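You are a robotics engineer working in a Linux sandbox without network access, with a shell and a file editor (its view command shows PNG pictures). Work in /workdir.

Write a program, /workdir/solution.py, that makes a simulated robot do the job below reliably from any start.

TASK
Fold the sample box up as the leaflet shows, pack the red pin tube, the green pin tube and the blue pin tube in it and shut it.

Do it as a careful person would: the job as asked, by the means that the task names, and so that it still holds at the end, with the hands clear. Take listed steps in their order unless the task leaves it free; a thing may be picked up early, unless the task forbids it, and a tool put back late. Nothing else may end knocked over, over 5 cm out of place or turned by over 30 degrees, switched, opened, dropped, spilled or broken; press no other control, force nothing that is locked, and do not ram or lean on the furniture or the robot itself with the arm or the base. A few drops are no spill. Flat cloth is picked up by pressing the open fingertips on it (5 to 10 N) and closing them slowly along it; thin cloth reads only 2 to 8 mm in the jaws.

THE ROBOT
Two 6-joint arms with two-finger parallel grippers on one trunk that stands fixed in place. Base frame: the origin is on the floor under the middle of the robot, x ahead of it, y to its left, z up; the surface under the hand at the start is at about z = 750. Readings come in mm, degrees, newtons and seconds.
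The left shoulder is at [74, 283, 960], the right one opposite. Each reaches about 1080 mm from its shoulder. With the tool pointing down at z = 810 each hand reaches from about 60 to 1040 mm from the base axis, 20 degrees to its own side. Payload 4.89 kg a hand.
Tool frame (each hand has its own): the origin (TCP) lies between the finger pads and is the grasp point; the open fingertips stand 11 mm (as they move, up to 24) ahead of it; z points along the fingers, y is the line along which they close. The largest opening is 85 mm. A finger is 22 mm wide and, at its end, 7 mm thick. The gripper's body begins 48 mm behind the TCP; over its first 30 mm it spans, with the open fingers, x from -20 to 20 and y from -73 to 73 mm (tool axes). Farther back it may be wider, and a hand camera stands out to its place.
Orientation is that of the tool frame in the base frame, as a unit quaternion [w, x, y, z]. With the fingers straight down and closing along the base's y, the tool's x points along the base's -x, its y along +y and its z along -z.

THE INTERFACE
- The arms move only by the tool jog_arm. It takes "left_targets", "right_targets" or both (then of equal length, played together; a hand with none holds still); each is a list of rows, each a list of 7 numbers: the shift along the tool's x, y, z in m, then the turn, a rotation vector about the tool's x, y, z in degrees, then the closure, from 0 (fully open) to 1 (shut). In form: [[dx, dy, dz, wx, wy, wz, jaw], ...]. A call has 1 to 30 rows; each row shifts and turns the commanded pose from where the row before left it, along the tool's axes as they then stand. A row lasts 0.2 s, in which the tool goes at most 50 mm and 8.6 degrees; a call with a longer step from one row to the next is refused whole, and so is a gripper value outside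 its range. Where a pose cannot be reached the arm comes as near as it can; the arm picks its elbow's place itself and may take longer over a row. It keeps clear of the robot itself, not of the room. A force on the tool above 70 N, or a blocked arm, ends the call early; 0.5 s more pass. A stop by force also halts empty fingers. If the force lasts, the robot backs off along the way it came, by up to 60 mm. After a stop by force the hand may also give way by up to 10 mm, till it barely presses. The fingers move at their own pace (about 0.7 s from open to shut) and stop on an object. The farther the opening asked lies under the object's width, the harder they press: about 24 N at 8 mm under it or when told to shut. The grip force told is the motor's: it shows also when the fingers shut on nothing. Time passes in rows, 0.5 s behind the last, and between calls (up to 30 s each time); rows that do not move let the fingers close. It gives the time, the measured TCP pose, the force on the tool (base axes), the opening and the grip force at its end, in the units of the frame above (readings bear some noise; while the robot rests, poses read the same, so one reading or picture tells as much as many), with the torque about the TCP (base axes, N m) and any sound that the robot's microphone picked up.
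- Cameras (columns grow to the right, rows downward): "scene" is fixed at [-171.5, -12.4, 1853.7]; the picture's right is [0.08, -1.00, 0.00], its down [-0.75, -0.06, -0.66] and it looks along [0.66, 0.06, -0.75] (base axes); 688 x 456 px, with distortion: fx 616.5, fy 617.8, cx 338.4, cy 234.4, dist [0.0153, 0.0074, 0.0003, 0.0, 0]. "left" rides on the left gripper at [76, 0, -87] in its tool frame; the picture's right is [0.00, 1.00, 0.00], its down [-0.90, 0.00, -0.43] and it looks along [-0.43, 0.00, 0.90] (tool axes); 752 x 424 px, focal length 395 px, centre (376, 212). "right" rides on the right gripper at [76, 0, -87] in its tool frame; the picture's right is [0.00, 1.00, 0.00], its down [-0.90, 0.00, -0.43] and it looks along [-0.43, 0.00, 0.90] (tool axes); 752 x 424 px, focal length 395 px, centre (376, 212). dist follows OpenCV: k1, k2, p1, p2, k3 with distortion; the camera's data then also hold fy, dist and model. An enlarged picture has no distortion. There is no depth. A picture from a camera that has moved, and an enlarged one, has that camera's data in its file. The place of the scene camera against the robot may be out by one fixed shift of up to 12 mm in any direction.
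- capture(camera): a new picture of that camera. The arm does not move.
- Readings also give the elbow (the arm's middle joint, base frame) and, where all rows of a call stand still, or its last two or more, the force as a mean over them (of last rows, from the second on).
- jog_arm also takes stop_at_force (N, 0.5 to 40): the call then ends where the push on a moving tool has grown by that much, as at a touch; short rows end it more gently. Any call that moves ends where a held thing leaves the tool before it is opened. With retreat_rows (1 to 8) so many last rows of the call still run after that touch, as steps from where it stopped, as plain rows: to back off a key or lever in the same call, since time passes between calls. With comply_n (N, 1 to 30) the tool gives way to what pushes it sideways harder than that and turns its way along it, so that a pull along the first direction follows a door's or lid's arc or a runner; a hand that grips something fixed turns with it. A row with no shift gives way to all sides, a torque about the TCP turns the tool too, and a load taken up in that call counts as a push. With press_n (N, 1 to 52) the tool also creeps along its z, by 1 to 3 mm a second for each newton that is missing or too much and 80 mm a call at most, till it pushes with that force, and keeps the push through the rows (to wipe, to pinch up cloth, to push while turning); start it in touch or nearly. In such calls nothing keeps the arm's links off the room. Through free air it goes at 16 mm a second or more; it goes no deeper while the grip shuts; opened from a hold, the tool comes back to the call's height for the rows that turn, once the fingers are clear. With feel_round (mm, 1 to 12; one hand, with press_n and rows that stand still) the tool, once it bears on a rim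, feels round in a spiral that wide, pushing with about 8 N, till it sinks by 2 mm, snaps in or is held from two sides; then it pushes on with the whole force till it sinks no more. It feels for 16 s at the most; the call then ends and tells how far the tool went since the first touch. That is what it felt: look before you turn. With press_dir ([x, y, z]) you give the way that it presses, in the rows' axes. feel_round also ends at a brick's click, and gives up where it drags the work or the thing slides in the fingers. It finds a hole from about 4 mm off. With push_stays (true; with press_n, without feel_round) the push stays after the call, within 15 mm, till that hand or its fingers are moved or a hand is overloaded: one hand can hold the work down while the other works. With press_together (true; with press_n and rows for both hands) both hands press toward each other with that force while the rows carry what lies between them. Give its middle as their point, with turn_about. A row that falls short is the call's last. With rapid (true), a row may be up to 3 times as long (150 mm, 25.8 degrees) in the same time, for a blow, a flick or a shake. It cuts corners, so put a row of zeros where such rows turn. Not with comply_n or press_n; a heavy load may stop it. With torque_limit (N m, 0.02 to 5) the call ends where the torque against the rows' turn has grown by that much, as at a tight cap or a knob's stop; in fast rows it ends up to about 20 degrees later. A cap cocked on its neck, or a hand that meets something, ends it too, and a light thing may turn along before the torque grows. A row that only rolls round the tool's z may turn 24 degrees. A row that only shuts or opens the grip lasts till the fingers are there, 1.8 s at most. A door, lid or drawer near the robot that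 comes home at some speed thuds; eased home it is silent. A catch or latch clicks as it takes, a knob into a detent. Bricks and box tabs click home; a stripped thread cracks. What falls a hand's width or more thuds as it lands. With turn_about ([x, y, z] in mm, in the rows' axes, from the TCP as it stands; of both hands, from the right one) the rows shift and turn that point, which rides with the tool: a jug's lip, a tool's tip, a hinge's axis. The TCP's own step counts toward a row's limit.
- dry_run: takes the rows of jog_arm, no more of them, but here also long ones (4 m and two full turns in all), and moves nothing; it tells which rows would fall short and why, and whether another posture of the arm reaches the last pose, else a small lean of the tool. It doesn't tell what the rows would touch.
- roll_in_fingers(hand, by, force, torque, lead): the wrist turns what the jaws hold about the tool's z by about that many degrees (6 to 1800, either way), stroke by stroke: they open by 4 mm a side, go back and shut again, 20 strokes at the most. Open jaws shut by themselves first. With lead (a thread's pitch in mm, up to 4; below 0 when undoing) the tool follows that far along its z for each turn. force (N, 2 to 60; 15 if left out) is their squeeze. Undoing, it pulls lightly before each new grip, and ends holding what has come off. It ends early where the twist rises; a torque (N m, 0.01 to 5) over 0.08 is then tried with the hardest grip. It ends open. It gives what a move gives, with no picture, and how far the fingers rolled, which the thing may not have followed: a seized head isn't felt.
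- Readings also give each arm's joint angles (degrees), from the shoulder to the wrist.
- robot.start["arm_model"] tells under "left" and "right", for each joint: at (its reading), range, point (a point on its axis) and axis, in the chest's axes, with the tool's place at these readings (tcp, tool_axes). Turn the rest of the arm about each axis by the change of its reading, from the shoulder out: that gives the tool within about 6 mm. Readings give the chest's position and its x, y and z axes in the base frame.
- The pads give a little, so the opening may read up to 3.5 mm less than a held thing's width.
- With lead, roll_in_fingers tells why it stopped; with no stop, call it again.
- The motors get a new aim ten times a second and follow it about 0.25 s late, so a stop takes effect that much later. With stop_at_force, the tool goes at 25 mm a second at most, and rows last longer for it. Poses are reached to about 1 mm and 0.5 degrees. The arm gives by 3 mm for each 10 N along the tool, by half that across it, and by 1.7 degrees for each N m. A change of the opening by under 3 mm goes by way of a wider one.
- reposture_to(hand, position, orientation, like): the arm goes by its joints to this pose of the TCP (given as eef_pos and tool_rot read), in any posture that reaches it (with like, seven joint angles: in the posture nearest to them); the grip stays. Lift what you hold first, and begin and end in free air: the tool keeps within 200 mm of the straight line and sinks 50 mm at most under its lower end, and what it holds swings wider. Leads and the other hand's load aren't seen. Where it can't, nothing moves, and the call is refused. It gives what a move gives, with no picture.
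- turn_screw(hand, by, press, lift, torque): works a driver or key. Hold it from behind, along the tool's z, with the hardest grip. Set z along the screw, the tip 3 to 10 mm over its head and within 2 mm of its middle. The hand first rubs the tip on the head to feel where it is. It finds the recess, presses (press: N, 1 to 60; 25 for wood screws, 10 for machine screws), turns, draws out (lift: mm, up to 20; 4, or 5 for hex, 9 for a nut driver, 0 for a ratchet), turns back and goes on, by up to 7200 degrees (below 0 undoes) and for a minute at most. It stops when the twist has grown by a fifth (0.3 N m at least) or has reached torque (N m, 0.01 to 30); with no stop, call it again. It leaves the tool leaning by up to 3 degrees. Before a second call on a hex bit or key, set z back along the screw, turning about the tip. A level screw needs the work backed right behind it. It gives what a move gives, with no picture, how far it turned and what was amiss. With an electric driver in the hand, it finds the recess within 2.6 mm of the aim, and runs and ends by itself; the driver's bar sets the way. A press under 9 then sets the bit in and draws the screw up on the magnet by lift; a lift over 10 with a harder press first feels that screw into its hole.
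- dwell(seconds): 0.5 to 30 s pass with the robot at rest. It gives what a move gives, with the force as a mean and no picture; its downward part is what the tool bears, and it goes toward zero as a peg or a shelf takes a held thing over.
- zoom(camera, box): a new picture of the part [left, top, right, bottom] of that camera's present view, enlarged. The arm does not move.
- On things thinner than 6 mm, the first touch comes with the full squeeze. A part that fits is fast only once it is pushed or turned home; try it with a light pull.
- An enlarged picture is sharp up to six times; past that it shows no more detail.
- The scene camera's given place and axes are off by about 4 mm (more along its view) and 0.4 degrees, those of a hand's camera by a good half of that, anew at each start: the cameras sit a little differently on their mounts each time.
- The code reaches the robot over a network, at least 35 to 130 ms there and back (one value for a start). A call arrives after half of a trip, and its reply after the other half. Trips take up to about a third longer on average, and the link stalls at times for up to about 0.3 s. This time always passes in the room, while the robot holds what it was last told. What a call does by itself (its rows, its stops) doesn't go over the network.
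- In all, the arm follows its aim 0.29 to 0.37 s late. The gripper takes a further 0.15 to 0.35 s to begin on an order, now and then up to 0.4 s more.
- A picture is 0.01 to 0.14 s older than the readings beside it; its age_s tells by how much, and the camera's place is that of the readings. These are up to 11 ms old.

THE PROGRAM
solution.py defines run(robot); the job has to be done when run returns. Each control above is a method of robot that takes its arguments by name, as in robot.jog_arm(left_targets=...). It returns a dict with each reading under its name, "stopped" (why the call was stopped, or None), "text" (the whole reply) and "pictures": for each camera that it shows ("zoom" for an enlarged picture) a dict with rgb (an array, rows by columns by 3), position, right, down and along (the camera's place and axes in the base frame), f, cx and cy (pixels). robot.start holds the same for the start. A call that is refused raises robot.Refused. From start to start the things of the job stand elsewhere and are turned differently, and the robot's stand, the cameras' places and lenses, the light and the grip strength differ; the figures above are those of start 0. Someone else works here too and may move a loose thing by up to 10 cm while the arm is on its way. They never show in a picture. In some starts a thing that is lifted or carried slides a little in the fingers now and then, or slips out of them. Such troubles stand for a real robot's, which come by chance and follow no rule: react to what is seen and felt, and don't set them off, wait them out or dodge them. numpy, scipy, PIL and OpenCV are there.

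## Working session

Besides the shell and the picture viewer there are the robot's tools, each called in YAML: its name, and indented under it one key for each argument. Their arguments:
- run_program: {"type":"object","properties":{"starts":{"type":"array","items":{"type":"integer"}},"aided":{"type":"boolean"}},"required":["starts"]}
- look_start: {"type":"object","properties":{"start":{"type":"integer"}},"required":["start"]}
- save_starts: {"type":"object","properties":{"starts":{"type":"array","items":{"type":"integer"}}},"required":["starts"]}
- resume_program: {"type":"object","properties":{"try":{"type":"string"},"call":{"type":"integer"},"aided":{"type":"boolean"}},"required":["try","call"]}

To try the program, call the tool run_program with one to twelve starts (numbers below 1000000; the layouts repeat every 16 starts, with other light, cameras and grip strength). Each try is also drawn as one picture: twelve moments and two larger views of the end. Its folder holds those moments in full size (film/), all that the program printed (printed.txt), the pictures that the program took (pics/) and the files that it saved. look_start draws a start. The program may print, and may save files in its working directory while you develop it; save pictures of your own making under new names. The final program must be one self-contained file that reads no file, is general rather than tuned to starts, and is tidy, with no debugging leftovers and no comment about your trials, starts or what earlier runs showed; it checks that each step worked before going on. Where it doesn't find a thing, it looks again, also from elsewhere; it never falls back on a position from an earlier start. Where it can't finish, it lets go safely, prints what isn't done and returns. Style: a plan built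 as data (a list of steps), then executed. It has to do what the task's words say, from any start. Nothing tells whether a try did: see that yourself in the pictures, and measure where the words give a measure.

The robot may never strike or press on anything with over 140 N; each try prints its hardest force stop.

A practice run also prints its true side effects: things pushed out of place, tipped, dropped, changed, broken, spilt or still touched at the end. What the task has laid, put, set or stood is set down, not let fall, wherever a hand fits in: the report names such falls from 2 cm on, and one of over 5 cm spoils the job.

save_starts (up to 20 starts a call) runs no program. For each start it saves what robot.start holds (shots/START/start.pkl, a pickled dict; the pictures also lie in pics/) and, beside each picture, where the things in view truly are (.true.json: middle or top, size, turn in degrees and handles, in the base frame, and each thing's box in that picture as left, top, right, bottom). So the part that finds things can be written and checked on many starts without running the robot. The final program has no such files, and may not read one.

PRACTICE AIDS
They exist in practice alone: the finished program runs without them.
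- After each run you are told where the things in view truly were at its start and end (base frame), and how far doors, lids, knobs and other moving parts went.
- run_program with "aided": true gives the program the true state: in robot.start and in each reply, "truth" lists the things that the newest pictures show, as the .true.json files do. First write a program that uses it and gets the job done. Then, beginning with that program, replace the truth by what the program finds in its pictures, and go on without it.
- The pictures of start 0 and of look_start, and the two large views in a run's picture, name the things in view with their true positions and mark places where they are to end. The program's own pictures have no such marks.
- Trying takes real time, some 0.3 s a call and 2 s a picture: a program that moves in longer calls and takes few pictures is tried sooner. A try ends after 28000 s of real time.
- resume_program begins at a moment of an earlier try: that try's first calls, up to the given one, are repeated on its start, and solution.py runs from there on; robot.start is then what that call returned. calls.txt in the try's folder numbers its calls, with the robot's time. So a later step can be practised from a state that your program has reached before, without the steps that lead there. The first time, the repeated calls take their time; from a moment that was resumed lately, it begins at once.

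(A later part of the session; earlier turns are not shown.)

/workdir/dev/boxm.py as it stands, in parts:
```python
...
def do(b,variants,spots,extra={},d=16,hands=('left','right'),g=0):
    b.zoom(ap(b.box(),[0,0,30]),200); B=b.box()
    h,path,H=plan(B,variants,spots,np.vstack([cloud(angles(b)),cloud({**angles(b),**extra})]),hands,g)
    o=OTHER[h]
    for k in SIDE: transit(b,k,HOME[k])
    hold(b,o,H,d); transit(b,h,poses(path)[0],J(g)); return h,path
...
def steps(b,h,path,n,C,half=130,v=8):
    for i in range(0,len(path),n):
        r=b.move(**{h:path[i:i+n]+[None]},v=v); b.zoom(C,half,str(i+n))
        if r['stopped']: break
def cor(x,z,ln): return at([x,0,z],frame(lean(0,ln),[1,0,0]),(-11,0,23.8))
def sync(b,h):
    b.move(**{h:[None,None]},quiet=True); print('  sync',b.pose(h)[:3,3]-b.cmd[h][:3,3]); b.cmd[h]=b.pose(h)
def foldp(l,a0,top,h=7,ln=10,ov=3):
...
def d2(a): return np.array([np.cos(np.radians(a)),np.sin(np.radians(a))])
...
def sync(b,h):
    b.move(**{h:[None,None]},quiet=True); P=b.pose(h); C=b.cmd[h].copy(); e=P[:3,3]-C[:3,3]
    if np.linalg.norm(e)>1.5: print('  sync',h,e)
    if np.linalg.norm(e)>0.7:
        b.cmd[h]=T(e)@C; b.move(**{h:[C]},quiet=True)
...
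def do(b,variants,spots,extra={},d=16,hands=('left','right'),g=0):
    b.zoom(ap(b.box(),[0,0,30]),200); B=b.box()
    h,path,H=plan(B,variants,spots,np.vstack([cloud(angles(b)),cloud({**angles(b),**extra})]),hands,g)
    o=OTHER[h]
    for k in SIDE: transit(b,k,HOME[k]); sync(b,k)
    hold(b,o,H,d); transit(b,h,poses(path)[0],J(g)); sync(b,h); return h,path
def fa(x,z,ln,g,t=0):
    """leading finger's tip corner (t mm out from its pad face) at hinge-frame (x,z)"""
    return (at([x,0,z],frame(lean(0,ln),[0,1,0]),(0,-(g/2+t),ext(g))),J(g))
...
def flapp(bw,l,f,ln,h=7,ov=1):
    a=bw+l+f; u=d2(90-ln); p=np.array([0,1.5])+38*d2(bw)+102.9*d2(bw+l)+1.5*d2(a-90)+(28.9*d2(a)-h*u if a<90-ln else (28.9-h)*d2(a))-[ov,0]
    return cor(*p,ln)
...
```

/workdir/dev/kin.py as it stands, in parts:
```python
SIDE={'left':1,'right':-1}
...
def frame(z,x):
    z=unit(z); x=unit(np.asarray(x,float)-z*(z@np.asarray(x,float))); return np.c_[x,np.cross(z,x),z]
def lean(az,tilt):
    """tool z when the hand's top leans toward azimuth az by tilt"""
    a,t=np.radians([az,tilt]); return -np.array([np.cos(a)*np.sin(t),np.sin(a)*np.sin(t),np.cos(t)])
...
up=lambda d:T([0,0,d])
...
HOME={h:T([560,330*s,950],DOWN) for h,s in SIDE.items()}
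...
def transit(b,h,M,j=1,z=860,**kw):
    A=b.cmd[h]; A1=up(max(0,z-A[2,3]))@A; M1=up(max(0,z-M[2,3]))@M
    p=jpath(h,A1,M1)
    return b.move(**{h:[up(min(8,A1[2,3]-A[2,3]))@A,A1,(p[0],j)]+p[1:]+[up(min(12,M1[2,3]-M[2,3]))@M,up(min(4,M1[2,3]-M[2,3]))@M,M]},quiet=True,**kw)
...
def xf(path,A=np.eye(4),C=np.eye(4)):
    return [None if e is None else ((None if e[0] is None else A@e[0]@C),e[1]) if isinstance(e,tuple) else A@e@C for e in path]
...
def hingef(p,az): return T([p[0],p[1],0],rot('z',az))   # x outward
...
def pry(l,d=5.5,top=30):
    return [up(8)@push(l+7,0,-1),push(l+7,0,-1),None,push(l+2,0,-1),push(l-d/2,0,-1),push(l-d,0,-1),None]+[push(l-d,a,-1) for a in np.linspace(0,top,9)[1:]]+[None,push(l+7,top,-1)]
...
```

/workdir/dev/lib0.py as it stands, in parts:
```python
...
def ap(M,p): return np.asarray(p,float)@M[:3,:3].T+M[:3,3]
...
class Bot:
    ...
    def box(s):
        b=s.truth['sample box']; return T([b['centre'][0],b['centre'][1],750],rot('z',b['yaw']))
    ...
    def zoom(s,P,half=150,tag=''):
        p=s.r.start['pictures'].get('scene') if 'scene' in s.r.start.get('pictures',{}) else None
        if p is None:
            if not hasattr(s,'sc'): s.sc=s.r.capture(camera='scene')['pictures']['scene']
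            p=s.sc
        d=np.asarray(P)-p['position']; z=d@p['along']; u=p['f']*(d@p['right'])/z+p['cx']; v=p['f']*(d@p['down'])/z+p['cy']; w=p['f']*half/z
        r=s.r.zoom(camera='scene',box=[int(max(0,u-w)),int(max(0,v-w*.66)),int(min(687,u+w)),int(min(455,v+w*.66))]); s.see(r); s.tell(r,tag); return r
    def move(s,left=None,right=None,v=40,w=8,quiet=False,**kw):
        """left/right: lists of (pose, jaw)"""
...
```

```bash
cd /workdir; cat dev/boxm.py; cat dev/mk dev/s
```

```text
def mirror(P): return [(-x,y) for x,y in P][::-1]
def sym(P): return list(P)+mirror(P)
SIDEP=[(96.5,-54.5),(134.2,-54.5),(134.2,54.5),(96.5,54.5)]
FEAR=[(99.5,-53.1),(99.5,-102),(122.3,-102),(132.3,-82.5),(132.3,-53.1)]
BEAR=[(99.5,53.1),(132.3,53.1),(132.3,79),(122.3,98.5),(99.5,98.5)]
WING=[(92,101.3),(99,102.7),(106,108),(113,117),(121.7,133),(121.7,178.5),(92,190)]
PANELS={'base':(None,None,None,sym([(96.5,-56.6),(96.5,56.6)])),
 'front wall':('base',(0,-56.6),-90,sym([(97.8,-94.7),(97.8,-56.6)])),
 'wall top':('front wall',(0,-94.7),-90,sym([(93,-101.4),(93.2,-94.7)])),
 'inner wall':('wall top',(0,-101.4),-90,sym([(35.7,-137),(37.3,-140),(68.5,-140),(70.5,-137),(90.5,-137),(93,-101.4)])),
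 'back wall':('base',(0,56.6),90,sym([(96.3,56.6),(96.3,94.6)])),
 'lid':('back wall',(0,94.6),90,sym([(92.6,94.6),(92.6,197.5)])),
 'lid flap':('lid',(0,197.5),90,sym([(87,197.5),(76,226.4)]))}
for nm,s,f in (('right',1,list),('left',-1,mirror)):
    PANELS[nm+' side']=('base',(96.5*s,0),90-90*s,f(SIDEP))
    PANELS[nm+' front ear']=(nm+' side',(116*s,-53.1),-90,f(FEAR))
    PANELS[nm+' back ear']=(nm+' side',(116*s,53.1),90,f(BEAR))
    PANELS[nm+' lid wing']=('lid',(92*s,155),90-90*s,f(WING))
def panel_poses(ang):
    out={}
    for n,(par,p,az,_) in PANELS.items():
        if par is None: out[n]=T([0,0,1.5]); continue
        a=np.radians(az); out[n]=out[par]@about([p[0],p[1],0],[np.sin(a),-np.cos(a),0],ang.get(n,0))
    return out
def _samples(poly):
    P=np.array(poly,float); pts=[]
    for a,b in zip(P,np.roll(P,-1,0)): pts+=list(np.linspace(a,b,int(np.linalg.norm(b-a)/4)+2)[:-1])
    for x in np.arange(P[:,0].min()+6,P[:,0].max(),9):
        for y in np.arange(P[:,1].min()+6,P[:,1].max(),9):
            if cv2.pointPolygonTest(P.astype(np.float32),(x,y),True)>3: pts.append((x,y))
    return np.c_[np.array(pts),np.zeros(len(pts))]
SAMPLES={n:_samples(v[3]) for n,v in PANELS.items()}
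def cloud(ang,skip=()):
    PP=panel_poses(ang); C=np.vstack([ap(PP[n],SAMPLES[n]) for n in PANELS if n not in skip]); return C[C[:,2]>7]
def hand_parts(g):
    e=ext(g); h=g/2; k=(54+.1*g,-60-.28*g)
    return np.array([(-11,11,h+3,e-3,h+3,e-35,3),(-7,7,h+8,e-11,h+8,e-40,4.8),(-14.5,14.5,h+7,e-44,h+26,e-49,7),(-17.5,17.5,h+26,e-49,*k,7),(-19.5,19.5,h*.7+9,e-54-.03*g,13,-76,6),
      (-12,12,0,-66,15,-85,22),(-10,10,30,-80,*k,8),(-37.5,37.5,0,-135,0,-260,37.5),(-30,30,0,-108,30,-108,8),(-53,-28,0,-96,0,-104,18),(63,100,0,-95,0,-100,17)],float)
def hand_dist(M,C,g=0):
    if len(C)==0: return 99.
    L=ap(inv(M),C); H=hand_parts(g)
    p=np.c_[abs(L[:,1]),L[:,2]][:,None]-H[None,:,2:4]; d=H[:,4:6]-H[:,2:4]
    t=np.clip((p*d).sum(-1)/(d*d).sum(-1),0,1)
    a=np.linalg.norm(p-t[...,None]*d,axis=-1)-H[:,6]; bx=np.maximum(H[:,0]-L[:,:1],L[:,:1]-H[:,1])
    return (np.hypot(np.maximum(a,0),np.maximum(bx,0))+np.minimum(np.maximum(a,bx),0)).min()-1.5
def angles(b): return {n:t['now'] for n,t in b.truth.items() if 'now' in t}
def plan(B,variants,spots,C,hands=('left','right'),g=0):
    best=None
    for h in hands:
        o=OTHER[h]; Hs=[]
        for p in spots:
          for az in range(0,360,20):
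            for tilt in (15,27,40):
              for sg in (1,-1):
                z=lean(az,tilt); Ml=rest(p,frame(z,sg*np.cross(z,[0,0,1]))); M=B@Ml
                if -M[:2,2]@unit([.7,-.7])>0.3: continue
                m=min(margin(o,M),margin(o,up(90)@M))
                if m<8 or hand_dist(up(10 if p[2]>10 else 0)@Ml,C)<6: continue
                Hs.append((M,spheres(o,M),m,tilt,p,az))
        for i,v in enumerate(variants):
          for fl in (0,1):
            path=xf(v,B,FLIP if fl else np.eye(4)); P=poses(path)
            mp=min(margin(h,M) for M in P+[up(80)@P[0],up(60)@P[-1]])
            q7=np.array([ik(h,M)[0][6] for M in P])
            if mp<6 or (len(P)>1 and abs(np.diff(q7)).max()>100): continue
            So=np.vstack([spheres(h,M,g) for M in P[::max(1,len(P)//12)]+P[-1:]])
            for M,S,m,tilt,p,az in Hs:
                c=(np.linalg.norm(S[:,None,:3]-So[None,:,:3],axis=2)-S[:,None,3]-So[None,:,3]).min()
                sc=min(c,40)+min(m,mp,30)*.3-tilt*.3-3*i
                if best is None or sc>best[0]: best=(sc,h,path,M,(i,fl,p,az,tilt,round(m),round(mp),round(c)))
    print('plan',best[1],best[4]); return best[1:4]
def do(b,variants,spots,extra={},d=16,hands=('left','right'),g=0):
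    b.zoom(ap(b.box(),[0,0,30]),200); B=b.box()
    h,path,H=plan(B,variants,spots,np.vstack([cloud(angles(b)),cloud({**angles(b),**extra})]),hands,g)
    o=OTHER[h]
    for k in SIDE: transit(b,k,HOME[k])
    hold(b,o,H,d); transit(b,h,poses(path)[0],J(g)); return h,path
def ear(sx,sy,top,r=36,back=60,ln=8):
    out=[]
    for a in list(np.arange(-45,top,10))+[top,top,top]+list(np.arange(top-15,back,-15))+[back]:
        t=np.radians(a); d=np.array([-sx*np.sin(t),sy*np.cos(t),0]); n=np.array([sx*np.cos(t),sy*np.sin(t),0])
        T1=np.radians(top); R=frame(unit(-n*np.tan(np.radians(ln))-[0,0,1]),[sx*np.cos(T1),sy*np.sin(T1),0])
        sup=((tipcorners()-[0,0,23.8])@R.T@-n).max()
        out.append(rest(np.array([96.5*sx,53.1*sy,np.interp(a,[0,60],[8,12])])+r*d+(1.5+sup)*n,R))
    return out
def steps(b,h,path,n,C,half=130,v=8):
    for i in range(0,len(path),n):
        r=b.move(**{h:path[i:i+n]+[None]},v=v); b.zoom(C,half,str(i+n))
        if r['stopped']: break
def cor(x,z,ln): return at([x,0,z],frame(lean(0,ln),[1,0,0]),(-11,0,23.8))
def sync(b,h):
    b.move(**{h:[None,None]},quiet=True); print('  sync',b.pose(h)[:3,3]-b.cmd[h][:3,3]); b.cmd[h]=b.pose(h)
def foldp(l,a0,top,h=7,ln=10,ov=3):
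    out=[]; u=np.array([np.sin(np.radians(ln)),np.cos(np.radians(ln))])
    for a in list(np.arange(a0,top,9))+[top]:
        t=np.radians(a); d=np.array([np.cos(t),np.sin(t)]); n=np.array([d[1],-d[0]])
        p=(l*d-h*u if a<90-ln else (l-h)*d)+1.5*n+[0,1.5]-[np.interp(a,[40,80],[ov,1]),0]
        p[1]=max(p[1],22*u[0]+.5)
        if not out: out+=[cor(p[0]+ov+8,p[1],ln),cor(p[0]+ov,p[1],ln)]
        out.append(cor(*p,ln))
    return out
def strad(y,z,g,ln,x=0):
    """outer finger's inner tip corner at box (x,y,z); top leans to the front by ln"""
    return (at([x,y,z],frame(lean(-90,ln),[-1,0,0]),(0,-g/2,ext(g))),J(g))
def d2(a): return np.array([np.cos(np.radians(a)),np.sin(np.radians(a))])
def roll_pt(f,beta,r,w=20): return np.array([0,1.5])+38.1*d2(f)+6.7*d2(f+w)+r*d2(f+beta)+1.5*d2(f+beta-90)
def sync(b,h):
    b.move(**{h:[None,None]},quiet=True); P=b.pose(h); C=b.cmd[h].copy(); e=P[:3,3]-C[:3,3]
    if np.linalg.norm(e)>1.5: print('  sync',h,e)
    if np.linalg.norm(e)>0.7:
        b.cmd[h]=T(e)@C; b.move(**{h:[C]},quiet=True)
def hold(b,h,M,d=14):
    transit(b,h,up(25)@M); sync(b,h); b.move(**{h:[up(4)@M,up(0)@M,up(-d/2)@M,up(-d)@M,None]},v=10)
def do(b,variants,spots,extra={},d=16,hands=('left','right'),g=0):
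    b.zoom(ap(b.box(),[0,0,30]),200); B=b.box()
    h,path,H=plan(B,variants,spots,np.vstack([cloud(angles(b)),cloud({**angles(b),**extra})]),hands,g)
    o=OTHER[h]
    for k in SIDE: transit(b,k,HOME[k]); sync(b,k)
    hold(b,o,H,d); transit(b,h,poses(path)[0],J(g)); sync(b,h); return h,path
def fa(x,z,ln,g,t=0):
    """leading finger's tip corner (t mm out from its pad face) at hinge-frame (x,z)"""
    return (at([x,0,z],frame(lean(0,ln),[0,1,0]),(0,-(g/2+t),ext(g))),J(g))
def roll2():
    P=[fa(*(roll_pt(40,50,31)+[10,0]),25,36,6)]+[fa(*roll_pt(f,np.interp(f,[45,85],[55,80]),31),25,36,6) for f in np.linspace(45,80,6)]
    P+=[fa(*roll_pt(85,be,25),ln,g) for be,ln,g in ((80,25,36),(90,23,34),(100,20,32),(110,16,30),(120,12,28),(130,8,26),(140,4,24))]
    P+=[fa(-15,20,0,20),fa(-14,14,0,18)]
    return P
def carry(b,h,B1):
    B=b.box(); G=at([0,-53.3,16],frame([0,0,-1],[1,0,0]))
    G=max((G,G@FLIP),key=lambda G:min(margin(h,B@G),margin(h,B1@G)))
    transit(b,h,B@G,J(35)); b.move(**{h:[(None,1),None,None,up(10)@B@G,up(10)@B1@G,B1@G,None,(None,J(35)),None,None,up(70)@B1@G]},v=20)
def lidp(bw,l,ln,h=11,ov=1):
    a=bw+l; u=d2(90-ln); p=np.array([0,1.5])+38*d2(bw)+1.5*d2(a-90)+(104*d2(a)-h*u if a<90-ln else (104-h)*d2(a))-[ov,0]
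    p[1]=max(p[1],22*u[0]+.5); return cor(*p,ln)
def flapp(bw,l,f,ln,h=7,ov=1):
    a=bw+l+f; u=d2(90-ln); p=np.array([0,1.5])+38*d2(bw)+102.9*d2(bw+l)+1.5*d2(a-90)+(28.9*d2(a)-h*u if a<90-ln else (28.9-h)*d2(a))-[ov,0]
    return cor(*p,ln)
def lidpt(bw,l,r): return np.array([0,1.5])+38*d2(bw)+r*d2(bw+l)+1.5*d2(bw+l-90)
def flappt(bw,l,f,r): return np.array([0,1.5])+38*d2(bw)+102.9*d2(bw+l)+r*d2(bw+l+f)+1.5*d2(bw+l+f-90)
def rear(p,ln,g): return (at([p[0],0,p[1]],frame(lean(0,ln),[0,1,0]),(0,g/2,ext(g))),J(g))
def span(a,b): d=a-b; return rear(a,np.degrees(np.arctan2(-d[1],d[0])),np.hypot(*d))
def solo(b,h,path):
    p=pick_flip(h,path); transit(b,h,poses(p)[0],p[0][1] if isinstance(p[0],tuple) else 1,z=960); sync(b,h); return p
#!/bin/bash
cd /workdir; cat dev/lib0.py dev/kin.py dev/boxm.py dev/$1.py > solution.py
#!/bin/bash
d=$(ls -d /workdir/runs/* | tail -1); cat $d/log.txt | cut -c1-220; python3 /workdir/dev/show.py "$@"
tail -1 $d/calls.txt
```

```bash
cd /workdir; for f in e7 e9 e10 e11 e12 e13; do echo "#### $f"; cat dev/$f.py; done
```

```text
#### e7
def main(robot):
    b=Bot(robot); B=b.box()
    G=B@rest([0,0,3],DOWN@rot('z',0),0); transit(b,'left',up(4)@G); b.move(left=[up(-11)@G,None],v=3)
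    b.move(left=[T([-75,-50,-11])@G,None],v=8); b.move(left=[up(40)@b.cmd['left']],v=10)
    for sx,nm in ((-1,'left'),(1,'right')):
        top=145 if sx<0 else 175
        p1=pry(37.5,9,50); p2=[push(46,5,8),push(27,12,8)]+[T([-4,0,0])@push(30,t,8 if t<140 else 0) for t in np.arange(15,top+1,10)]+[None,None]; p3=[push(30,t,8) for t in np.arange(140,55,-15)]
        h,p=do(b,[xf(p1+p2+p3,hingef((96.5*sx,0),90-90*sx))],[(-40*sx,0,3),(-40*sx,-25,3)])
        C=ap(b.box(),[0,0,30])
        for i,q in enumerate((p[:len(p1)],p[len(p1):-len(p3)],p[-len(p3):])):
            b.move(**{h:q},v=8); b.zoom(C,150)
            if i==1 and sx<0: print(robot.dwell(seconds=20)[h+'_force']); b.zoom(C,150)
    for sx in (-1,1):
      for sy in (-1,1):
        h,p=do(b,[ear(sx,sy,155 if sy<0 else 170)],[(-40*sx,0,3),(-40*sx,25,3),(-40*sx,-25,3),(0,-25*sy,3)],d=6)
        n=len(p)-8
        for q in (p[:n],p[n:]): b.move(**{h:q},v=10); b.zoom(C,150)
    for k in SIDE: transit(b,k,HOME[k])
    b.zoom(C,170)
#### e9
def main(robot):
    b=Bot(robot); b.zoom([712,88,780],200); B=b.box(); C=ap(b.box(),[0,-40,30])
    for sx in (-1,1):
        P=[cor(25,22,-1),cor(12,22,-1),cor(0,22,-1),cor(-1,22,-1),None,cor(12,22,-1),cor(25,22,-1)]
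        h,p=do(b,[xf(P,hingef((96.5*sx,0),90-90*sx))],[(-40*sx,0,3),(-40*sx,-25,3)],d=10)
        steps(b,h,p,10,C,200,v=5)
    P=xf(foldp(37.5,20,105,ov=3),T([43,0,0])); n=len(P)
    P+=[cor(*(roll_pt(f,np.interp(f,[10,40],[95,75]),28.6)),10) for f in np.linspace(15,85,10)]
    h,p=do(b,[xf(P,hingef((x,-56.6),-90)) for x in (0,20,-20)],[(x,y,3) for x in (-50,0) for y in (15,35)],extra={'front wall':90,'wall top':45,'inner wall':45},d=16)
    steps(b,h,p[:n],n,C,200); steps(b,h,p[n:],5,C,200)
    b.move(**{h:p[-2:-9:-1]+[up(40)@p[-9]]}); b.zoom(C,200)
    P=roll2()
    h,p=do(b,[xf(P,hingef((x,-56.6),-90)) for x in (0,)],[(x,y,3) for x in (-50,0) for y in (15,35)],extra={'front wall':90,'wall top':45,'inner wall':45},d=16,g=36)
    steps(b,h,p[:7],7,C,200); steps(b,h,p[7:],2,C,200)
    M=b.box()@hingef((0,-56.6),-90)@fa(-8,14,0,9)[0]; M[:3,:3]=b.cmd[h][:3,:3]
    b.move(**{h:[(M,J(9)),(M,1),None,None,None]}); b.zoom(C,200)
    for d in (4,8):
        b.move(**{h:[up(-d)@M,None]}); b.zoom(C,200)
    transit(b,OTHER[h],HOME[OTHER[h]])
    b.zoom(C,130)
#### e10
def main(robot):
    b=Bot(robot); b.zoom([712,88,780],200); B=b.box(); C=ap(b.box(),[0,-40,30]); h='right'; b.jaw[h]=1
    M=b.cmd[h]; b.move(right=[up(13)@M,None,(None,J(11.5)),None,None,None]); b.cmd[h]=b.pose(h); b.zoom(C,130)
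    z=lean(170,32); c=[B@rest([-78,-53,46],frame(z,sg*np.cross(z,[0,0,1]))) for sg in (1,-1)]
    sc=[min(margin('left',P),clear(P,M,0,11)) for P in c]; print(sc); P=c[int(np.argmax(sc))]
    transit(b,'left',up(12)@P); sync(b,'left')
    b.move(left=[up(-14)@P,None],v=4); b.zoom(C,130)
    for g in (8,4.5,0):
        b.move(right=[(None,J(g)),None,None]); b.zoom(C,130)
    for d in (-18,-22):
        b.move(left=[up(d)@P,None],v=4); b.zoom(C,130)
    b.move(right=[(None,J(9)),None,None]); b.zoom(C,130)
    b.move(left=[up(20)@P],v=8); b.zoom(C,130); transit(b,'left',HOME['left'])
    b.move(right=[(None,J(60)),None,None,None]); b.zoom(C,130)
    b.move(right=[up(80)@M]); transit(b,h,HOME[h]); sync(b,h); b.zoom(C,130)
#### e11
def main(robot):
    b=Bot(robot); b.zoom([780,160,780],230)
    for k in SIDE: transit(b,k,HOME[k]); sync(b,k)
    carry(b,'right',T([-90,-90,0])@b.box()); b.zoom([680,60,780],230)
    B=b.box(); C=ap(b.box(),[0,100,30])
    for H,l,spots,dw in ((hingef((92,155),0),29.7,[(-30,150,3)],10),(hingef((0,197.5),90),28.9,[(-40,110,3),(40,110,3)],30)):
        p1=pry(l,8,55); p2=foldp(l,20,180,h=6); p3=p2[:8:-2]
        h,p=do(b,[xf(p1+p2+p3,H@T([0,y,0])) for y in ((0,) if l>29 else (-40,40))],spots)
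        for i,q in enumerate((p[:len(p1)],p[len(p1):-len(p3)]+[None,None],p[-len(p3):])):
            b.move(**{h:q},v=8); b.zoom(C,200)
            if i==1 and dw: print(robot.dwell(seconds=dw)[h+'_force']); b.zoom(C,200)
    for k in SIDE: transit(b,k,HOME[k])
    b.zoom(C,200)
#### e12
def main(robot):
    b=Bot(robot)
    for k in SIDE: transit(b,k,HOME[k]); sync(b,k)
    b.snap(); b.zoom([680,60,780],230)
    B=b.box(); C=ap(b.box(),[0,60,30])
    p2=foldp(29.7,82,180,h=6); p3=p2[:1:-2]
    h,p=do(b,[xf(p2+p3,hingef((-92,155),180))],[(30,150,3)],d=8)
    b.move(**{h:p[:len(p2)]},v=8); robot.dwell(seconds=2); b.move(**{h:p[len(p2):]},v=8); b.zoom(C,200)
    for k in SIDE: transit(b,k,HOME[k])
    B=b.box(); h='right'
    for n,y in (('red',34),('blue',6),('green',-21)):
        t=b.truth[n+' pin tube']; A=T(t['centre'],rot('z',t['yaw'])); G=at([0,0,1],frame([0,0,-1],[1,0,0]))
        G0=max((A@G,A@G@FLIP),key=lambda M:margin(h,M)); G1=max((B@T([0,y,13])@G,B@T([0,y,13])@G@FLIP),key=lambda M:margin(h,M))
        transit(b,h,up(25)@G0,J(45)); sync(b,h); b.move(right=[G0,None,(None,1),None,None,up(60)@G0,None,None,None])
        transit(b,h,up(45)@G1,1); sync(b,h); b.move(right=[up(10)@G1,G1,None],v=12); b.move(right=[(None,J(24)),None,None,up(60)@G1],v=12)
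    transit(b,h,HOME[h]); b.zoom(C,200)
    p1=xf(pry(28.9,7,55),T([140.9,0,0])); p2=xf(foldp(28.9,18,88),T([140.9,0,0]))
    p3=[flapp(2,8,80,10),flapp(6,16,70,10)]+[flapp(bw,28,np.interp(bw,[10,30],[60,50]),10) for bw in np.arange(10,88,6)]+[flapp(90,l,50,10) for l in (30,36,42,48)]
    h,p=do(b,[xf(p1+p2+p3,hingef((0,56.6),90))],[(x,-54,41) for x in (0,)],d=16)
    i=0
    for n in (len(p1),len(p2),5,5,5,4):
        b.move(**{h:p[i:i+n]+[None]},v=8 if i<30 else 16); b.zoom(C,200); i+=n
    robot.dwell(seconds=4); b.move(**{h:p[:-11:-1]+[up(30)@p[-11]]})
    for k in SIDE: transit(b,k,HOME[k],z=960)
    b.zoom(C,200)
#### e13
def main(robot):
    b=Bot(robot); b.zoom([680,60,780],230)
    B=b.box(); C=ap(b.box(),[0,30,40])
    p1=[lidp(0,8,10,ov=-10),lidp(0,8,10,ov=0),lidp(0,9,10,ov=3),lidp(3,14,14,ov=3),lidp(8,22,18,ov=3)]+[lidp(bw,30,20,ov=2) for bw in np.arange(14,88,6)]
    p2=[lidp(90,l,np.interp(l,[30,50],[20,10])) for l in (30,35,40,45,50)]
    p3=[lidp(90,l,np.interp(l,[50,80],[10,0])) for l in (55,60,65,70,75,80,85,90,92,95)]
    h,p=do(b,[xf(p1+p2,hingef((0,56.6),90))],[(x,-54,41) for x in (-50,0,50)],d=10)
    steps(b,h,p,5,C,200,v=15)
    transit(b,OTHER[h],HOME[OTHER[h]]); b.zoom(C,150)
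    p3=xf(p3,b.box()@hingef((0,56.6),90))
    if p3[0][:3,0]@p[-1][:3,0]<0: p3=xf(p3,C=FLIP)
    steps(b,h,p3,2,C,150,v=6)
    b.move(**{h:[up(10)@p3[-3],None]},v=4); b.zoom(C,150)
    transit(b,h,HOME[h]); b.zoom(C,150); robot.dwell(seconds=20); b.zoom(C,150)
```

```bash
cd /workdir; dev/mk e12; ls runs | tail -5
```

```text
024_start9
025_start9
026_start9
027_start9
028_start9
```

resume_program:
  try: "026_start9"
  call: 295
  aided: true

```text
start 9: the program ran to its end; ended at 860 s after 95 calls; force stops 0; side effects: none; picture: runs/029_start9/film.png
truly, at the start (base frame, mm): sample box middle [759.0, 125.0, 751.0], turned -41.0 degrees; red pin tube middle [641.0, -198.0, 760.0], turned 42.0 degrees; sample box inside top [760.0, 126.0, 753.0], turned -41.0 degrees; green pin tube middle [420.0, 26.0, 760.0], turned -129.0 degrees; blue pin tube middle [544.0, -150.0, 760.0], turned -153.0 degrees; sample box left front ear middle [622.0, 141.0, 751.0], turned to 0.0 degrees (shut 90.0, open 0.0); sample box left side middle [671.0, 200.0, 751.0], turned to 0.0 degrees (shut 90.0, open 0.0); sample box left back ear middle [720.0, 257.0, 751.0], turned to 0.0 degrees (shut 90.0, open 0.0); sample box wall top middle [696.0, 50.0, 751.0], turned to -0.0 degrees (shut 90.0, open 0.0); sample box inner wall middle [681.0, 33.0, 751.0], turned to 0.0 degrees (shut 90.0, open 0.0); sample box front wall middle [710.0, 67.0, 751.0], turned to -0.0 degrees (shut 90.0, open 0.0); sample box left lid wing middle [776.0, 306.0, 751.0], turned to 0.0 degrees (shut 90.0, open 0.0); sample box back wall middle [809.0, 182.0, 751.0], turned to -0.0 degrees (shut 90.0, open 0.0); sample box lid middle [854.0, 236.0, 751.0], turned to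 -0.0 degrees (shut 90.0, open 0.0); sample box right front ear middle [797.0, -9.0, 751.0], turned to 0.0 degrees (shut 90.0, open 0.0); sample box right side middle [847.0, 50.0, 751.0], turned to 0.0 degrees (shut 90.0, open 0.0)
truly, at the end (base frame, mm): sample box middle [624.0, -6.0, 751.0], turned -40.0 degrees; red pin tube middle [647.0, 21.0, 763.0], turned -40.0 degrees; sample box inside top [625.0, -5.0, 753.0], turned -40.0 degrees; green pin tube middle [609.0, -22.0, 763.0], turned 140.0 degrees; blue pin tube middle [629.0, -1.0, 763.0], turned 140.0 degrees; sample box left lid wing middle [651.0, 165.0, 765.0], turned to 98.2 degrees (shut 90.0, open 0.0); sample box left back ear middle [601.0, 84.0, 771.0], turned to 88.0 degrees (shut 90.0, open 0.0); sample box right front ear middle [645.0, -94.0, 771.0], turned to 89.5 degrees (shut 90.0, open 0.0); sample box wall top middle [589.0, -47.0, 790.0], turned to 81.8 degrees (shut 90.0, open 0.0); sample box left side middle [550.0, 56.0, 771.0], turned to 88.7 degrees (shut 90.0, open 0.0); sample box lid flap middle [761.0, 156.0, 752.0], turned to 0.3 degrees (shut 90.0, open 0.0); sample box front wall middle [587.0, -50.0, 771.0], turned to 89.3 degrees (shut 90.0, open 0.0); sample box lid middle [718.0, 105.0, 752.0], turned to 0.0 degrees (shut 90.0, open 0.0); sample box inner wall middle [592.0, -44.0, 772.0], turned to 97.0 degrees (shut 90.0, open 0.0); sample box right side middle [698.0, -69.0, 771.0], turned to 88.6 degrees (shut 90.0, open 0.0); sample box back wall middle [673.0, 52.0, 751.0], turned to 0.0 degrees (shut 90.0, open 0.0)
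truly, parts that move: sample box left front ear turns from 90 (shut) to 0 (open) degrees: 0 at the start, 0 to 91.1 on the way, 89.5 at the end; sample box left side turns from 90 (shut) to 0 (open) degrees: 0 at the start, 0 to 88.9 on the way, 88.7 at the end; sample box left back ear turns from 90 (shut) to 0 (open) degrees: 0 at the start, 0 to 88.1 on the way, 88 at the end; sample box wall top turns from 90 (shut) to 0 (open) degrees: -0 at the start, -0 to 84.8 on the way, 81.8 at the end; sample box inner wall turns from 90 (shut) to 0 (open) degrees: 0 at the start, 0 to 97 on the way, 97 at the end; sample box front wall turns from 90 (shut) to 0 (open) degrees: -0 at the start, -0 to 90.7 on the way, 89.3 at the end; sample box left lid wing turns from 90 (shut) to 0 (open) degrees: 0 at the start, 0 to 170.8 on the way, 98.2 at the end; sample box back wall turns from 90 (shut) to 0 (open) degrees: -0 at the start, -0.1 to 3.5 on the way, 0 at the end
```

```bash
cd /workdir; dev/s zoom; cat dev/show.py
```

```text
  sync left [  1.9  -3.6 -14.8]
  sync right [1.  0.6 2.3]
 | FW 89, IW 97, LBE 88, LLW 84, LS 89, RFE 90, RS 89, WT 82 | [([622.0, -6.0, 752.0], -40.0, 0)]
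 | FW 89, IW 97, LBE 88, LLW 84, LS 89, RFE 90, RS 89, WT 82 | [([622.0, -6.0, 752.0], -40.0, 0)]
 | FW 89, IW 97, LBE 88, LLW 84, LS 89, RFE 90, RS 89, WT 82 | [([622.0, -6.0, 752.0], -40.0, 0)]
plan left (0, 0, (30, 150, 3), 300, 15, 30, 53, 39)
  t=690.2 right pos [739.1  84.  776.1] err [-1.24  0.41  6.95] 0.3deg F [-4.4, -3.5, 12.4] gap 0.0 22.9 
  sync left [-2.47  4.1   1.21]
  t=699.1 left pos [657.6 164.9 778.5] err [-1.01 -0.72  2.65] 0.6deg F [-1.6, 0.6, 7.2] gap 0.2 22.0 
  t=703.6 left pos [639.  180.5 796.3] err [-0.63 -1.05 -0.45] 0.5deg F [0.4, 0.3, 0.7] gap 0.2 26.0 
 | IW 97, LBE 88, LLW 98, LS 89, RBE 87, RLW 101, RS 89, WT 82 | [([623.0, -5.0, 752.0], -40.0, 0)]
  sync right [0.8 1.8 1.4]
  t=726.9 right pos [ 638.7 -197.5  845.1] err [-2.3  0.5  0.3] 0.5deg F [-1.1, -0.2, -1.5] gap 20.0 31.9 
  sync right [-1.25 -1.55 -1.2 ]
  t=735.6 right pos [643.2  20.9 788.3] err [-1.65 -0.15  0.5 ] 0.4deg F [-0.2, 0.0, -0.8] gap 20.0 32.2 
  t=738.3 right pos [644.3  20.7 847.5] err [-0.55 -0.35 -0.3 ] 0.3deg F [0.1, 0.0, -0.8] gap 24.2 0.1 
  t=748.1 right pos [ 545.6 -151.8  844.7] err [ 1.6 -1.8 -0.1] 0.3deg F [0.4, -0.2, -0.8] gap 19.9 31.6 
  t=756.2 right pos [627.3  -0.8 790.9] err [ 0.44 -0.4   3.1 ] 0.3deg F [-2.1, 0.1, 8.1] gap 19.9 31.7 
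  t=759.4 right pos [627.4   0.8 845.7] err [ 0.54  1.2  -2.1 ] 0.3deg F [0.3, 0.5, -0.6] gap 24.5 0.0 
  t=769.4 right pos [421.   23.4 845.2] err [ 1.  -2.6  0.4] 0.2deg F [0.8, 0.2, -1.0] gap 19.8 31.8 
  sync right [0.5  1.49 1.2 ]
  t=777.4 right pos [608.5 -22.  790.9] err [-1.   -0.91  3.1 ] 0.5deg F [-0.3, -1.2, 9.3] gap 19.8 31.6 
  t=781.2 right pos [609.8 -22.3 847.1] err [ 0.3  -1.21 -0.7 ] 0.4deg F [0.5, 0.5, -0.7] gap 24.5 0.0 
 | FW 89, IW 97, LBE 88, LLW 98, LS 89, RFE 90, RS 89, WT 82 | [([623.0, -5.0, 751.0], -40.0, 0)]
 | FW 89, IW 97, LBE 88, LLW 98, LS 89, RFE 90, RS 89, WT 82 | [([623.0, -5.0, 751.0], -40.0, 0)]
plan left (0, 0, (0, -54, 41), 260, 40, 39, 50, 10)
  sync left [-0.3 -2.   0.6]
  sync right [-1.  -3.8 -2.1]
  sync right [1.27 2.35 0.91]
  t=806.5 right pos [576.1 -56.2 809.9] err [-0.53 -0.05 13.61] 1.4deg F [-4.4, -0.3, 31.0] gap 0.0 22.5 
  sync left [-0.63  1.9  -1.89]
  t=818.5 left pos [772.8 172.  805. ] err [2.02 0.88 0.96] 0.8deg F [4.5, 5.5, 1.4] gap 0.2 21.9 
 | BW 4, IW 97, LBE 88, LLW 98, LS 89, L 9, RBE 87, RLW 101, RS 89, WT 82 | [([622.0, -8.0, 751.0], -40.0, 0)]
  t=823.5 left pos [761.7 157.7 795.6] err [ 1.32 -1.03  0.74] 0.3deg F [0.0, 0.4, 1.2] gap 0.2 26.1 
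 | IW 97, LBE 88, LLW 98, LS 89, RBE 87, RLW 101, RS 89, WT 82 | [([622.0, -7.0, 751.0], -40.0, 0)]
  t=827.8 left pos [733.3 120.4 888.4] err [ 2.25 -3.37  0.7 ] 0.3deg F [-0.2, -0.4, 0.6] gap 0.2 26.1 
 | FW 91, IW 97, LBE 88, LFE 91, LS 89, RBE 87, RLW 101, RS 89, WT 82 | [([623.0, -7.0, 751.0], -40.0, 0)]
  t=829.8 left pos [690.1  67.8 920.7] err [ 3.53 -2.96 -1.35] 0.3deg F [0.1, -0.3, 0.1] gap 0.2 25.3 
 | FW 91, IW 97, LBE 88, LFE 91, LS 89, RBE 87, RFE 91, RS 89, WT 82 | [([623.0, -7.0, 751.0], -40.0, 0)]
  t=831.9 left pos [638.4   7.2 914. ] err [ 2.16 -3.58 -2.25] 0.3deg F [0.1, 0.6, -0.4] gap 0.2 24.8 
 | FW 91, IW 97, LBE 88, LFE 91, LS 89, RBE 87, RFE 91, RS 89, WT 82 | [([623.0, -7.0, 751.0], -40.0, 0)]
  t=833.9 left pos [606.4 -28.2 876.6] err [ 1.27 -1.9  -1.72] 0.3deg F [0.3, -0.3, -0.3] gap 0.2 25.9 
 | FW 91, IW 97, LBE 88, LFE 91, LS 89, RBE 87, RFE 91, RS 89, WT 82 | [([623.0, -7.0, 751.0], -40.0, 0)]
  t=841.5 left pos [698.6  80.5 949.4] err [ 2.11 -2.08  1.13] 0.4deg F [0.3, -0.1, 0.2] gap 0.2 25.1 
 | FW 89, IW 97, LBE 88, LLW 98, LS 89, RFE 90, RS 89, WT 82 | [([624.0, -6.0, 751.0], -40.0, 0)]
/workdir/runs/029_start9
390 859.6 s zoom
import sys,glob,cv2,numpy as np,os
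d=sorted(glob.glob('/workdir/runs/*'))[-1]
args=sys.argv[1:]
if args and args[0].isdigit() and len(args[0])==3: d=glob.glob(f'/workdir/runs/{args.pop(0)}_*')[0]
print(d)
pat=args[0] if args else 'zoom'
fs=sorted(glob.glob(f'{d}/pics/*{pat}.png'))
if len(args)>1: fs=eval('np.array(fs)['+args[1]+']').tolist()
if fs:
    n=len(fs); c=1 if n==1 else 2 if n<=4 else 3 if n<=9 else 4; w={1:752,2:600,3:480,4:400}[c]
    ims=[]
    for f in fs:
        i=cv2.imread(f); i=cv2.resize((255*(i/255.)**0.75).astype(np.uint8),(w,int(w*.62)),interpolation=cv2.INTER_AREA); cv2.putText(i,os.path.basename(f)[:-4],(5,15),0,.5,(0,255,255),1); ims.append(i)
    while len(ims)%c: ims.append(ims[0]*0)
    cv2.imwrite('/workdir/dev/v.png',np.vstack([np.hstack(ims[i:i+c]) for i in range(0,len(ims),c)]))
```

View /workdir/dev/v.png

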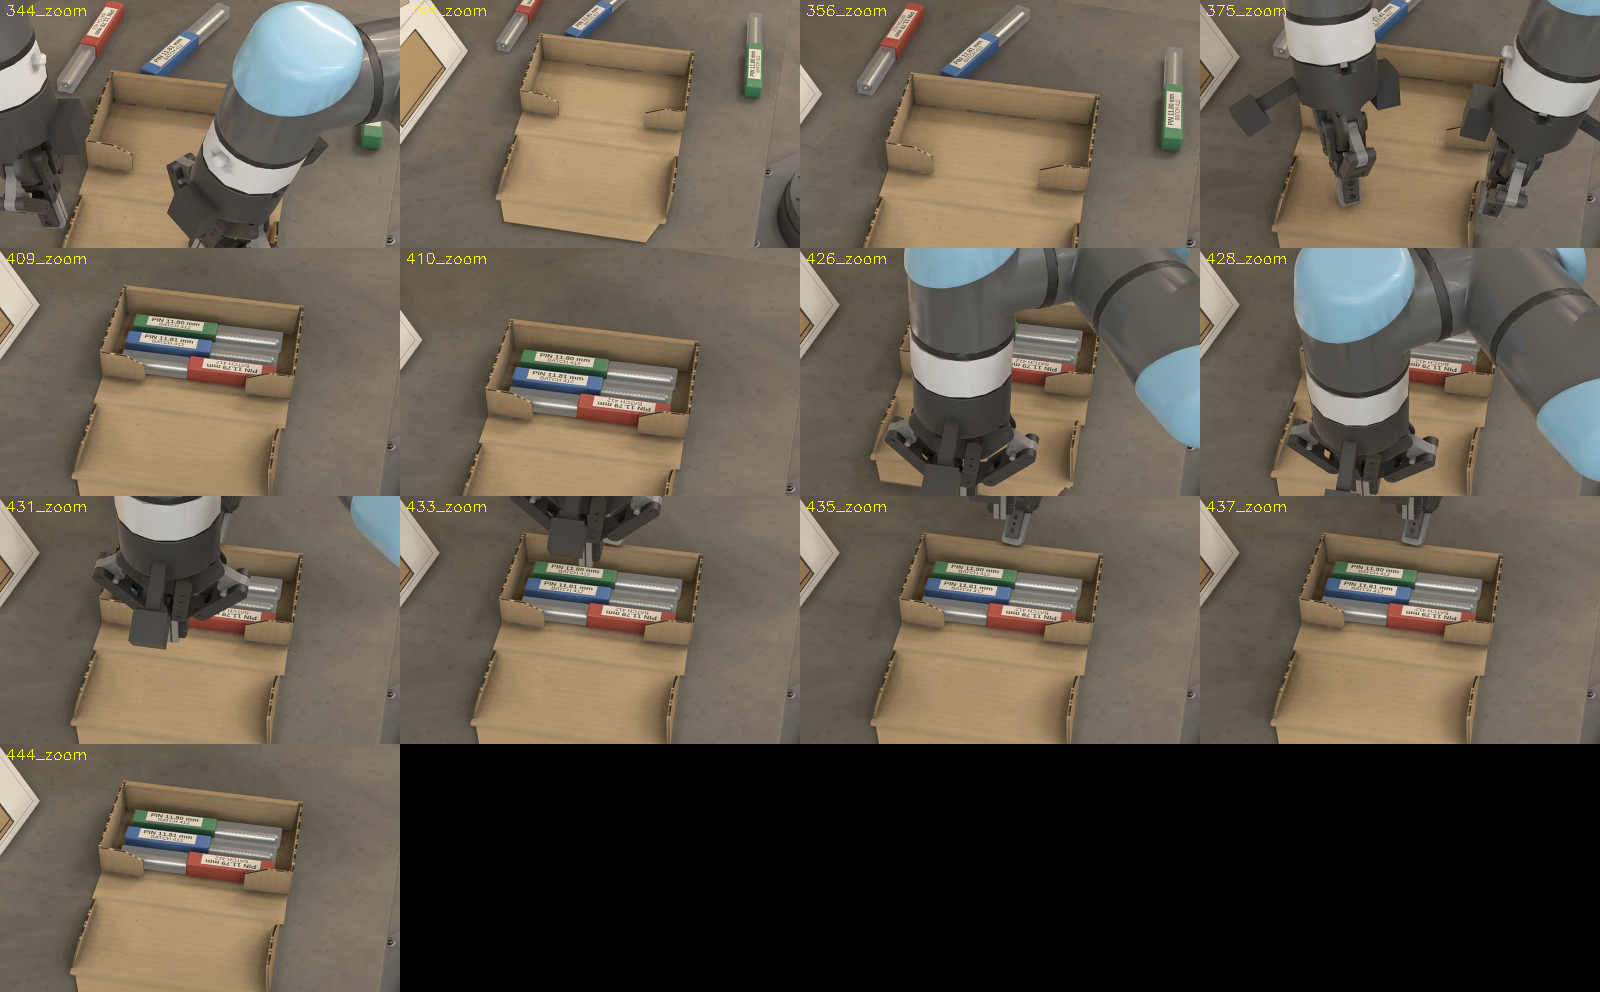

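```bash
cd /workdir; grep -n "zoom" runs/029_start9/calls.txt | tail -12
cat >> dev/boxm.py <<'E'
def touch(p,a,ln,g):
    """leading finger of an open hand against a face through p whose normal points at angle a"""
    R=frame(lean(0,ln),[0,1,0]); n=np.array([d2(a)[0],0,d2(a)[1]])
    s=max(-(R@np.array([0,-t,-d]))@n for t,d in ((0,0),(4.9,0),(12.3,7.5)))
    return fa(*(p+s*d2(a)),ln,g)
def fcor(p,ln): return hingef((0,0),180)@cor(-p[0],p[1],ln)
E
cat > dev/e14.py <<'E'
def main(robot):
    b=Bot(robot)
    for k in SIDE: transit(b,k,HOME[k]); sync(b,k)
    b.zoom([680,60,780],230)
    B=b.box(); C=ap(b.box(),[0,60,30]); H=hingef((0,56.6),90)
    p1=pry(28.9,8,55); p2=foldp(28.9,20,108,h=6); p3=p2[:3:-2]
    h,p=do(b,[xf(p1+p2+p3,hingef((0,197.5),90))],[(0,125,3)],hands=['left'])
    for q in (p[:len(p1)],p[len(p1):-len(p3)],p[-len(p3):]): b.move(**{h:q},v=8)
    p3=[flapp(0,0,50,10,ov=-10),flapp(0,0,50,10),flapp(1,5,58,10,ov=2),flapp(3,12,58,10,ov=2),flapp(6,18,58,10,ov=2)]+[flapp(bw,28,55,10) for bw in np.arange(10,88,6)]+[flapp(90,l,52,10) for l in (30,36,42)]
    h,p=do(b,[xf(p3,H)],[(0,-54,41)],d=12,hands=['left'])
    steps(b,h,p,5,C,200,v=15)
    b.move(**{h:p[:-11:-1]+[up(30)@p[-11]]})
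    for k in SIDE: transit(b,k,HOME[k],z=960)
    b.zoom(C,200)
E
dev/mk e14
```

```text
305:305 666.0 s zoom
306:306 666.1 s zoom
324:324 703.7 s zoom
356:356 785.0 s zoom
357:357 785.1 s zoom
373:373 818.6 s zoom
375:375 823.6 s zoom
377:377 827.8 s zoom
379:379 829.9 s zoom
381:381 831.9 s zoom
383:383 834.0 s zoom
390:390 859.6 s zoom
```

resume_program:
  try: "029_start9"
  call: 390
  aided: true

```text
start 9: the program ran to its end; ended at 983 s after 56 calls; force stops 0; side effects: none; picture: runs/030_start9/film.png
truly, at the start (base frame, mm): sample box middle [759.0, 125.0, 751.0], turned -41.0 degrees; red pin tube middle [641.0, -198.0, 760.0], turned 42.0 degrees; sample box inside top [760.0, 126.0, 753.0], turned -41.0 degrees; green pin tube middle [420.0, 26.0, 760.0], turned -129.0 degrees; blue pin tube middle [544.0, -150.0, 760.0], turned -153.0 degrees; sample box left front ear middle [622.0, 141.0, 751.0], turned to 0.0 degrees (shut 90.0, open 0.0); sample box left side middle [671.0, 200.0, 751.0], turned to 0.0 degrees (shut 90.0, open 0.0); sample box left back ear middle [720.0, 257.0, 751.0], turned to 0.0 degrees (shut 90.0, open 0.0); sample box wall top middle [696.0, 50.0, 751.0], turned to -0.0 degrees (shut 90.0, open 0.0); sample box inner wall middle [681.0, 33.0, 751.0], turned to 0.0 degrees (shut 90.0, open 0.0); sample box front wall middle [710.0, 67.0, 751.0], turned to -0.0 degrees (shut 90.0, open 0.0); sample box left lid wing middle [776.0, 306.0, 751.0], turned to 0.0 degrees (shut 90.0, open 0.0); sample box back wall middle [809.0, 182.0, 751.0], turned to -0.0 degrees (shut 90.0, open 0.0); sample box lid middle [854.0, 236.0, 751.0], turned to -0.0 degrees (shut 90.0, open 0.0); sample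 box right front ear middle [797.0, -9.0, 751.0], turned to 0.0 degrees (shut 90.0, open 0.0); sample box right side middle [847.0, 50.0, 751.0], turned to 0.0 degrees (shut 90.0, open 0.0)
truly, at the end (base frame, mm): sample box middle [624.0, -7.0, 751.0], turned -40.0 degrees; red pin tube middle [648.0, 21.0, 763.0], turned -40.0 degrees; sample box inside top [626.0, -6.0, 753.0], turned -40.0 degrees; green pin tube middle [610.0, -23.0, 763.0], turned 140.0 degrees; blue pin tube middle [630.0, -2.0, 763.0], turned 140.0 degrees; sample box left lid wing middle [650.0, 163.0, 778.0], turned to 98.1 degrees (shut 90.0, open 0.0); sample box right front ear middle [646.0, -95.0, 771.0], turned to 89.5 degrees (shut 90.0, open 0.0); sample box left back ear middle [602.0, 83.0, 771.0], turned to 87.9 degrees (shut 90.0, open 0.0); sample box lid flap middle [756.0, 149.0, 783.0], turned to 52.4 degrees (shut 90.0, open 0.0); sample box wall top middle [590.0, -48.0, 790.0], turned to 81.8 degrees (shut 90.0, open 0.0); sample box left side middle [550.0, 56.0, 771.0], turned to 88.6 degrees (shut 90.0, open 0.0); sample box front wall middle [588.0, -50.0, 771.0], turned to 89.2 degrees (shut 90.0, open 0.0); sample box lid middle [718.0, 104.0, 764.0], turned to -1.9 degrees (shut 90.0, open 0.0); sample box inner wall middle [592.0, -45.0, 772.0], turned to 97.0 degrees (shut 90.0, open 0.0); sample box right side middle [699.0, -69.0, 771.0], turned to 88.5 degrees (shut 90.0, open 0.0); sample box back wall middle [673.0, 51.0, 755.0], turned to 9.1 degrees (shut 90.0, open 0.0)
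truly, parts that move: sample box left front ear turns from 90 (shut) to 0 (open) degrees: 0 at the start, 0 to 89.5 on the way, 89.5 at the end; sample box left side turns from 90 (shut) to 0 (open) degrees: 0 at the start, 0 to 88.7 on the way, 88.6 at the end; sample box left back ear turns from 90 (shut) to 0 (open) degrees: 0 at the start, 0 to 88 on the way, 87.9 at the end; sample box wall top turns from 90 (shut) to 0 (open) degrees: -0 at the start, -0 to 81.9 on the way, 81.8 at the end; sample box inner wall turns from 90 (shut) to 0 (open) degrees: 0 at the start, 0 to 97 on the way, 97 at the end; sample box front wall turns from 90 (shut) to 0 (open) degrees: -0 at the start, -0 to 90 on the way, 89.2 at the end; sample box left lid wing turns from 90 (shut) to 0 (open) degrees: 0 at the start, 0 to 170.8 on the way, 98.1 at the end; sample box back wall turns from 90 (shut) to 0 (open) degrees: -0 at the start, -0.2 to 11.2 on the way, 9.1 at the end
```

```bash
cd /workdir; dev/s zoom
```

```text
 | FW 89, IW 97, LBE 88, LLW 98, LS 89, RFE 90, RS 89, WT 82 | [([624.0, -6.0, 751.0], -40.0, 0)]
 | FW 89, IW 97, LBE 88, LLW 98, LS 89, RFE 90, RS 89, WT 82 | [([624.0, -6.0, 751.0], -40.0, 0)]
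plan left (0, 0, (0, 125, 3), 280, 40, 53, 50, 36)
  sync right [ 2.16 -0.87  1.21]
  t=889.4 right pos [695.4  77.5 773.2] err [-1.34  0.93 14.91] 1.0deg F [-6.3, -2.6, 28.0] gap 0.0 22.5 
  t=902.2 left pos [771.  170.6 803.3] err [-0.78  0.48 -0.74] 0.6deg F [0.6, 0.1, 0.4] gap 0.2 26.0 
  t=906.3 left pos [756.7 153.  794.9] err [ 0.4   1.34 -0.37] 0.7deg F [2.1, 5.8, 0.6] gap 0.2 21.7 
  t=908.5 left pos [772.7 171.1 782.3] err [-0.5  -0.71 -1.43] 0.5deg F [-0.1, 0.2, -0.1] gap 0.2 25.9 
 | IW 97, LBE 88, LLW 98, LS 89, LF 52, RBE 86, RLW 101, RS 89, WT 82 | [([624.0, -7.0, 751.0], -40.0, 0)]
plan left (0, 0, (0, -54, 41), 260, 40, 39, 50, 18)
  sync right [-2.2  0.  -2. ]
  sync right [1.07 1.05 1.51]
  t=941.5 right pos [577.4 -58.6 809.9] err [-0.23 -0.45  9.61] 1.6deg F [-3.9, 2.2, 25.5] gap 0.0 22.8 
  sync left [ 1.5   2.2  -2.31]
  t=951.7 left pos [755.4 150.3 840.9] err [-0.95 -0.42  0.57] 0.6deg F [1.0, 1.4, -0.4] gap 0.2 22.0 
5 | FW 89, IW 97, LBE 88, LFE 90, LLW 98, LS 89, L 10, LF 72, RLW 101, RS 89, WT 82 | [([624.0, -7.0, 751.0], -40.0, 0)]
  t=954.7 left pos [713.6 100.7 906.4] err [-1.53 -0.9   1.07] 0.5deg F [0.1, 0.8, -0.3] gap 0.2 26.2 
10 | BW 9, FW 90, IW 97, LBE 88, LFE 90, LS 89, L -2, LF 52, RBE 86, RS 89, WT 82 | [([624.0, -7.0, 751.0], -40.0, 0)]
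  t=957.8 left pos [666.5  42.6 924.3] err [ 0.02 -1.02  1.09] 0.5deg F [1.2, 0.5, -0.7] gap 0.2 25.8 
15 | BW 9, FW 90, IW 97, LBE 88, LFE 90, LS 89, L -2, RBE 86, RFE 90, RS 89, WT 82 | [([624.0, -7.0, 751.0], -40.0, 0)]
  t=960.6 left pos [615.1 -18.  896.3] err [-1.35 -2.   -0.24] 0.5deg F [0.1, 0.1, 0.4] gap 0.2 25.9 
20 | BW 9, FW 90, IW 97, LBE 88, LFE 90, LS 89, L -2, RBE 86, RFE 90, RS 89, WT 82 | [([624.0, -7.0, 751.0], -40.0, 0)]
  t=961.9 left pos [609.6 -24.4 888.8] err [-1.39 -1.9   1.33] 0.5deg F [-0.2, -0.2, 0.6] gap 0.2 25.8 
25 | BW 9, FW 90, IW 97, LBE 88, LFE 90, LS 89, L -2, RBE 86, RFE 90, RS 88, WT 82 | [([624.0, -7.0, 751.0], -40.0, 0)]
  t=964.9 left pos [705.8  88.2 943.3] err [-0.19 -2.51  1.25] 0.4deg F [-0.5, 0.4, -0.1] gap 0.2 26.6 
 | BW 9, FW 89, IW 97, LBE 88, LLW 98, LS 89, L -2, LF 52, RFE 90, RS 88, WT 82 | [([624.0, -7.0, 751.0], -40.0, 0)]
/workdir/runs/030_start9
446 983.0 s zoom
```

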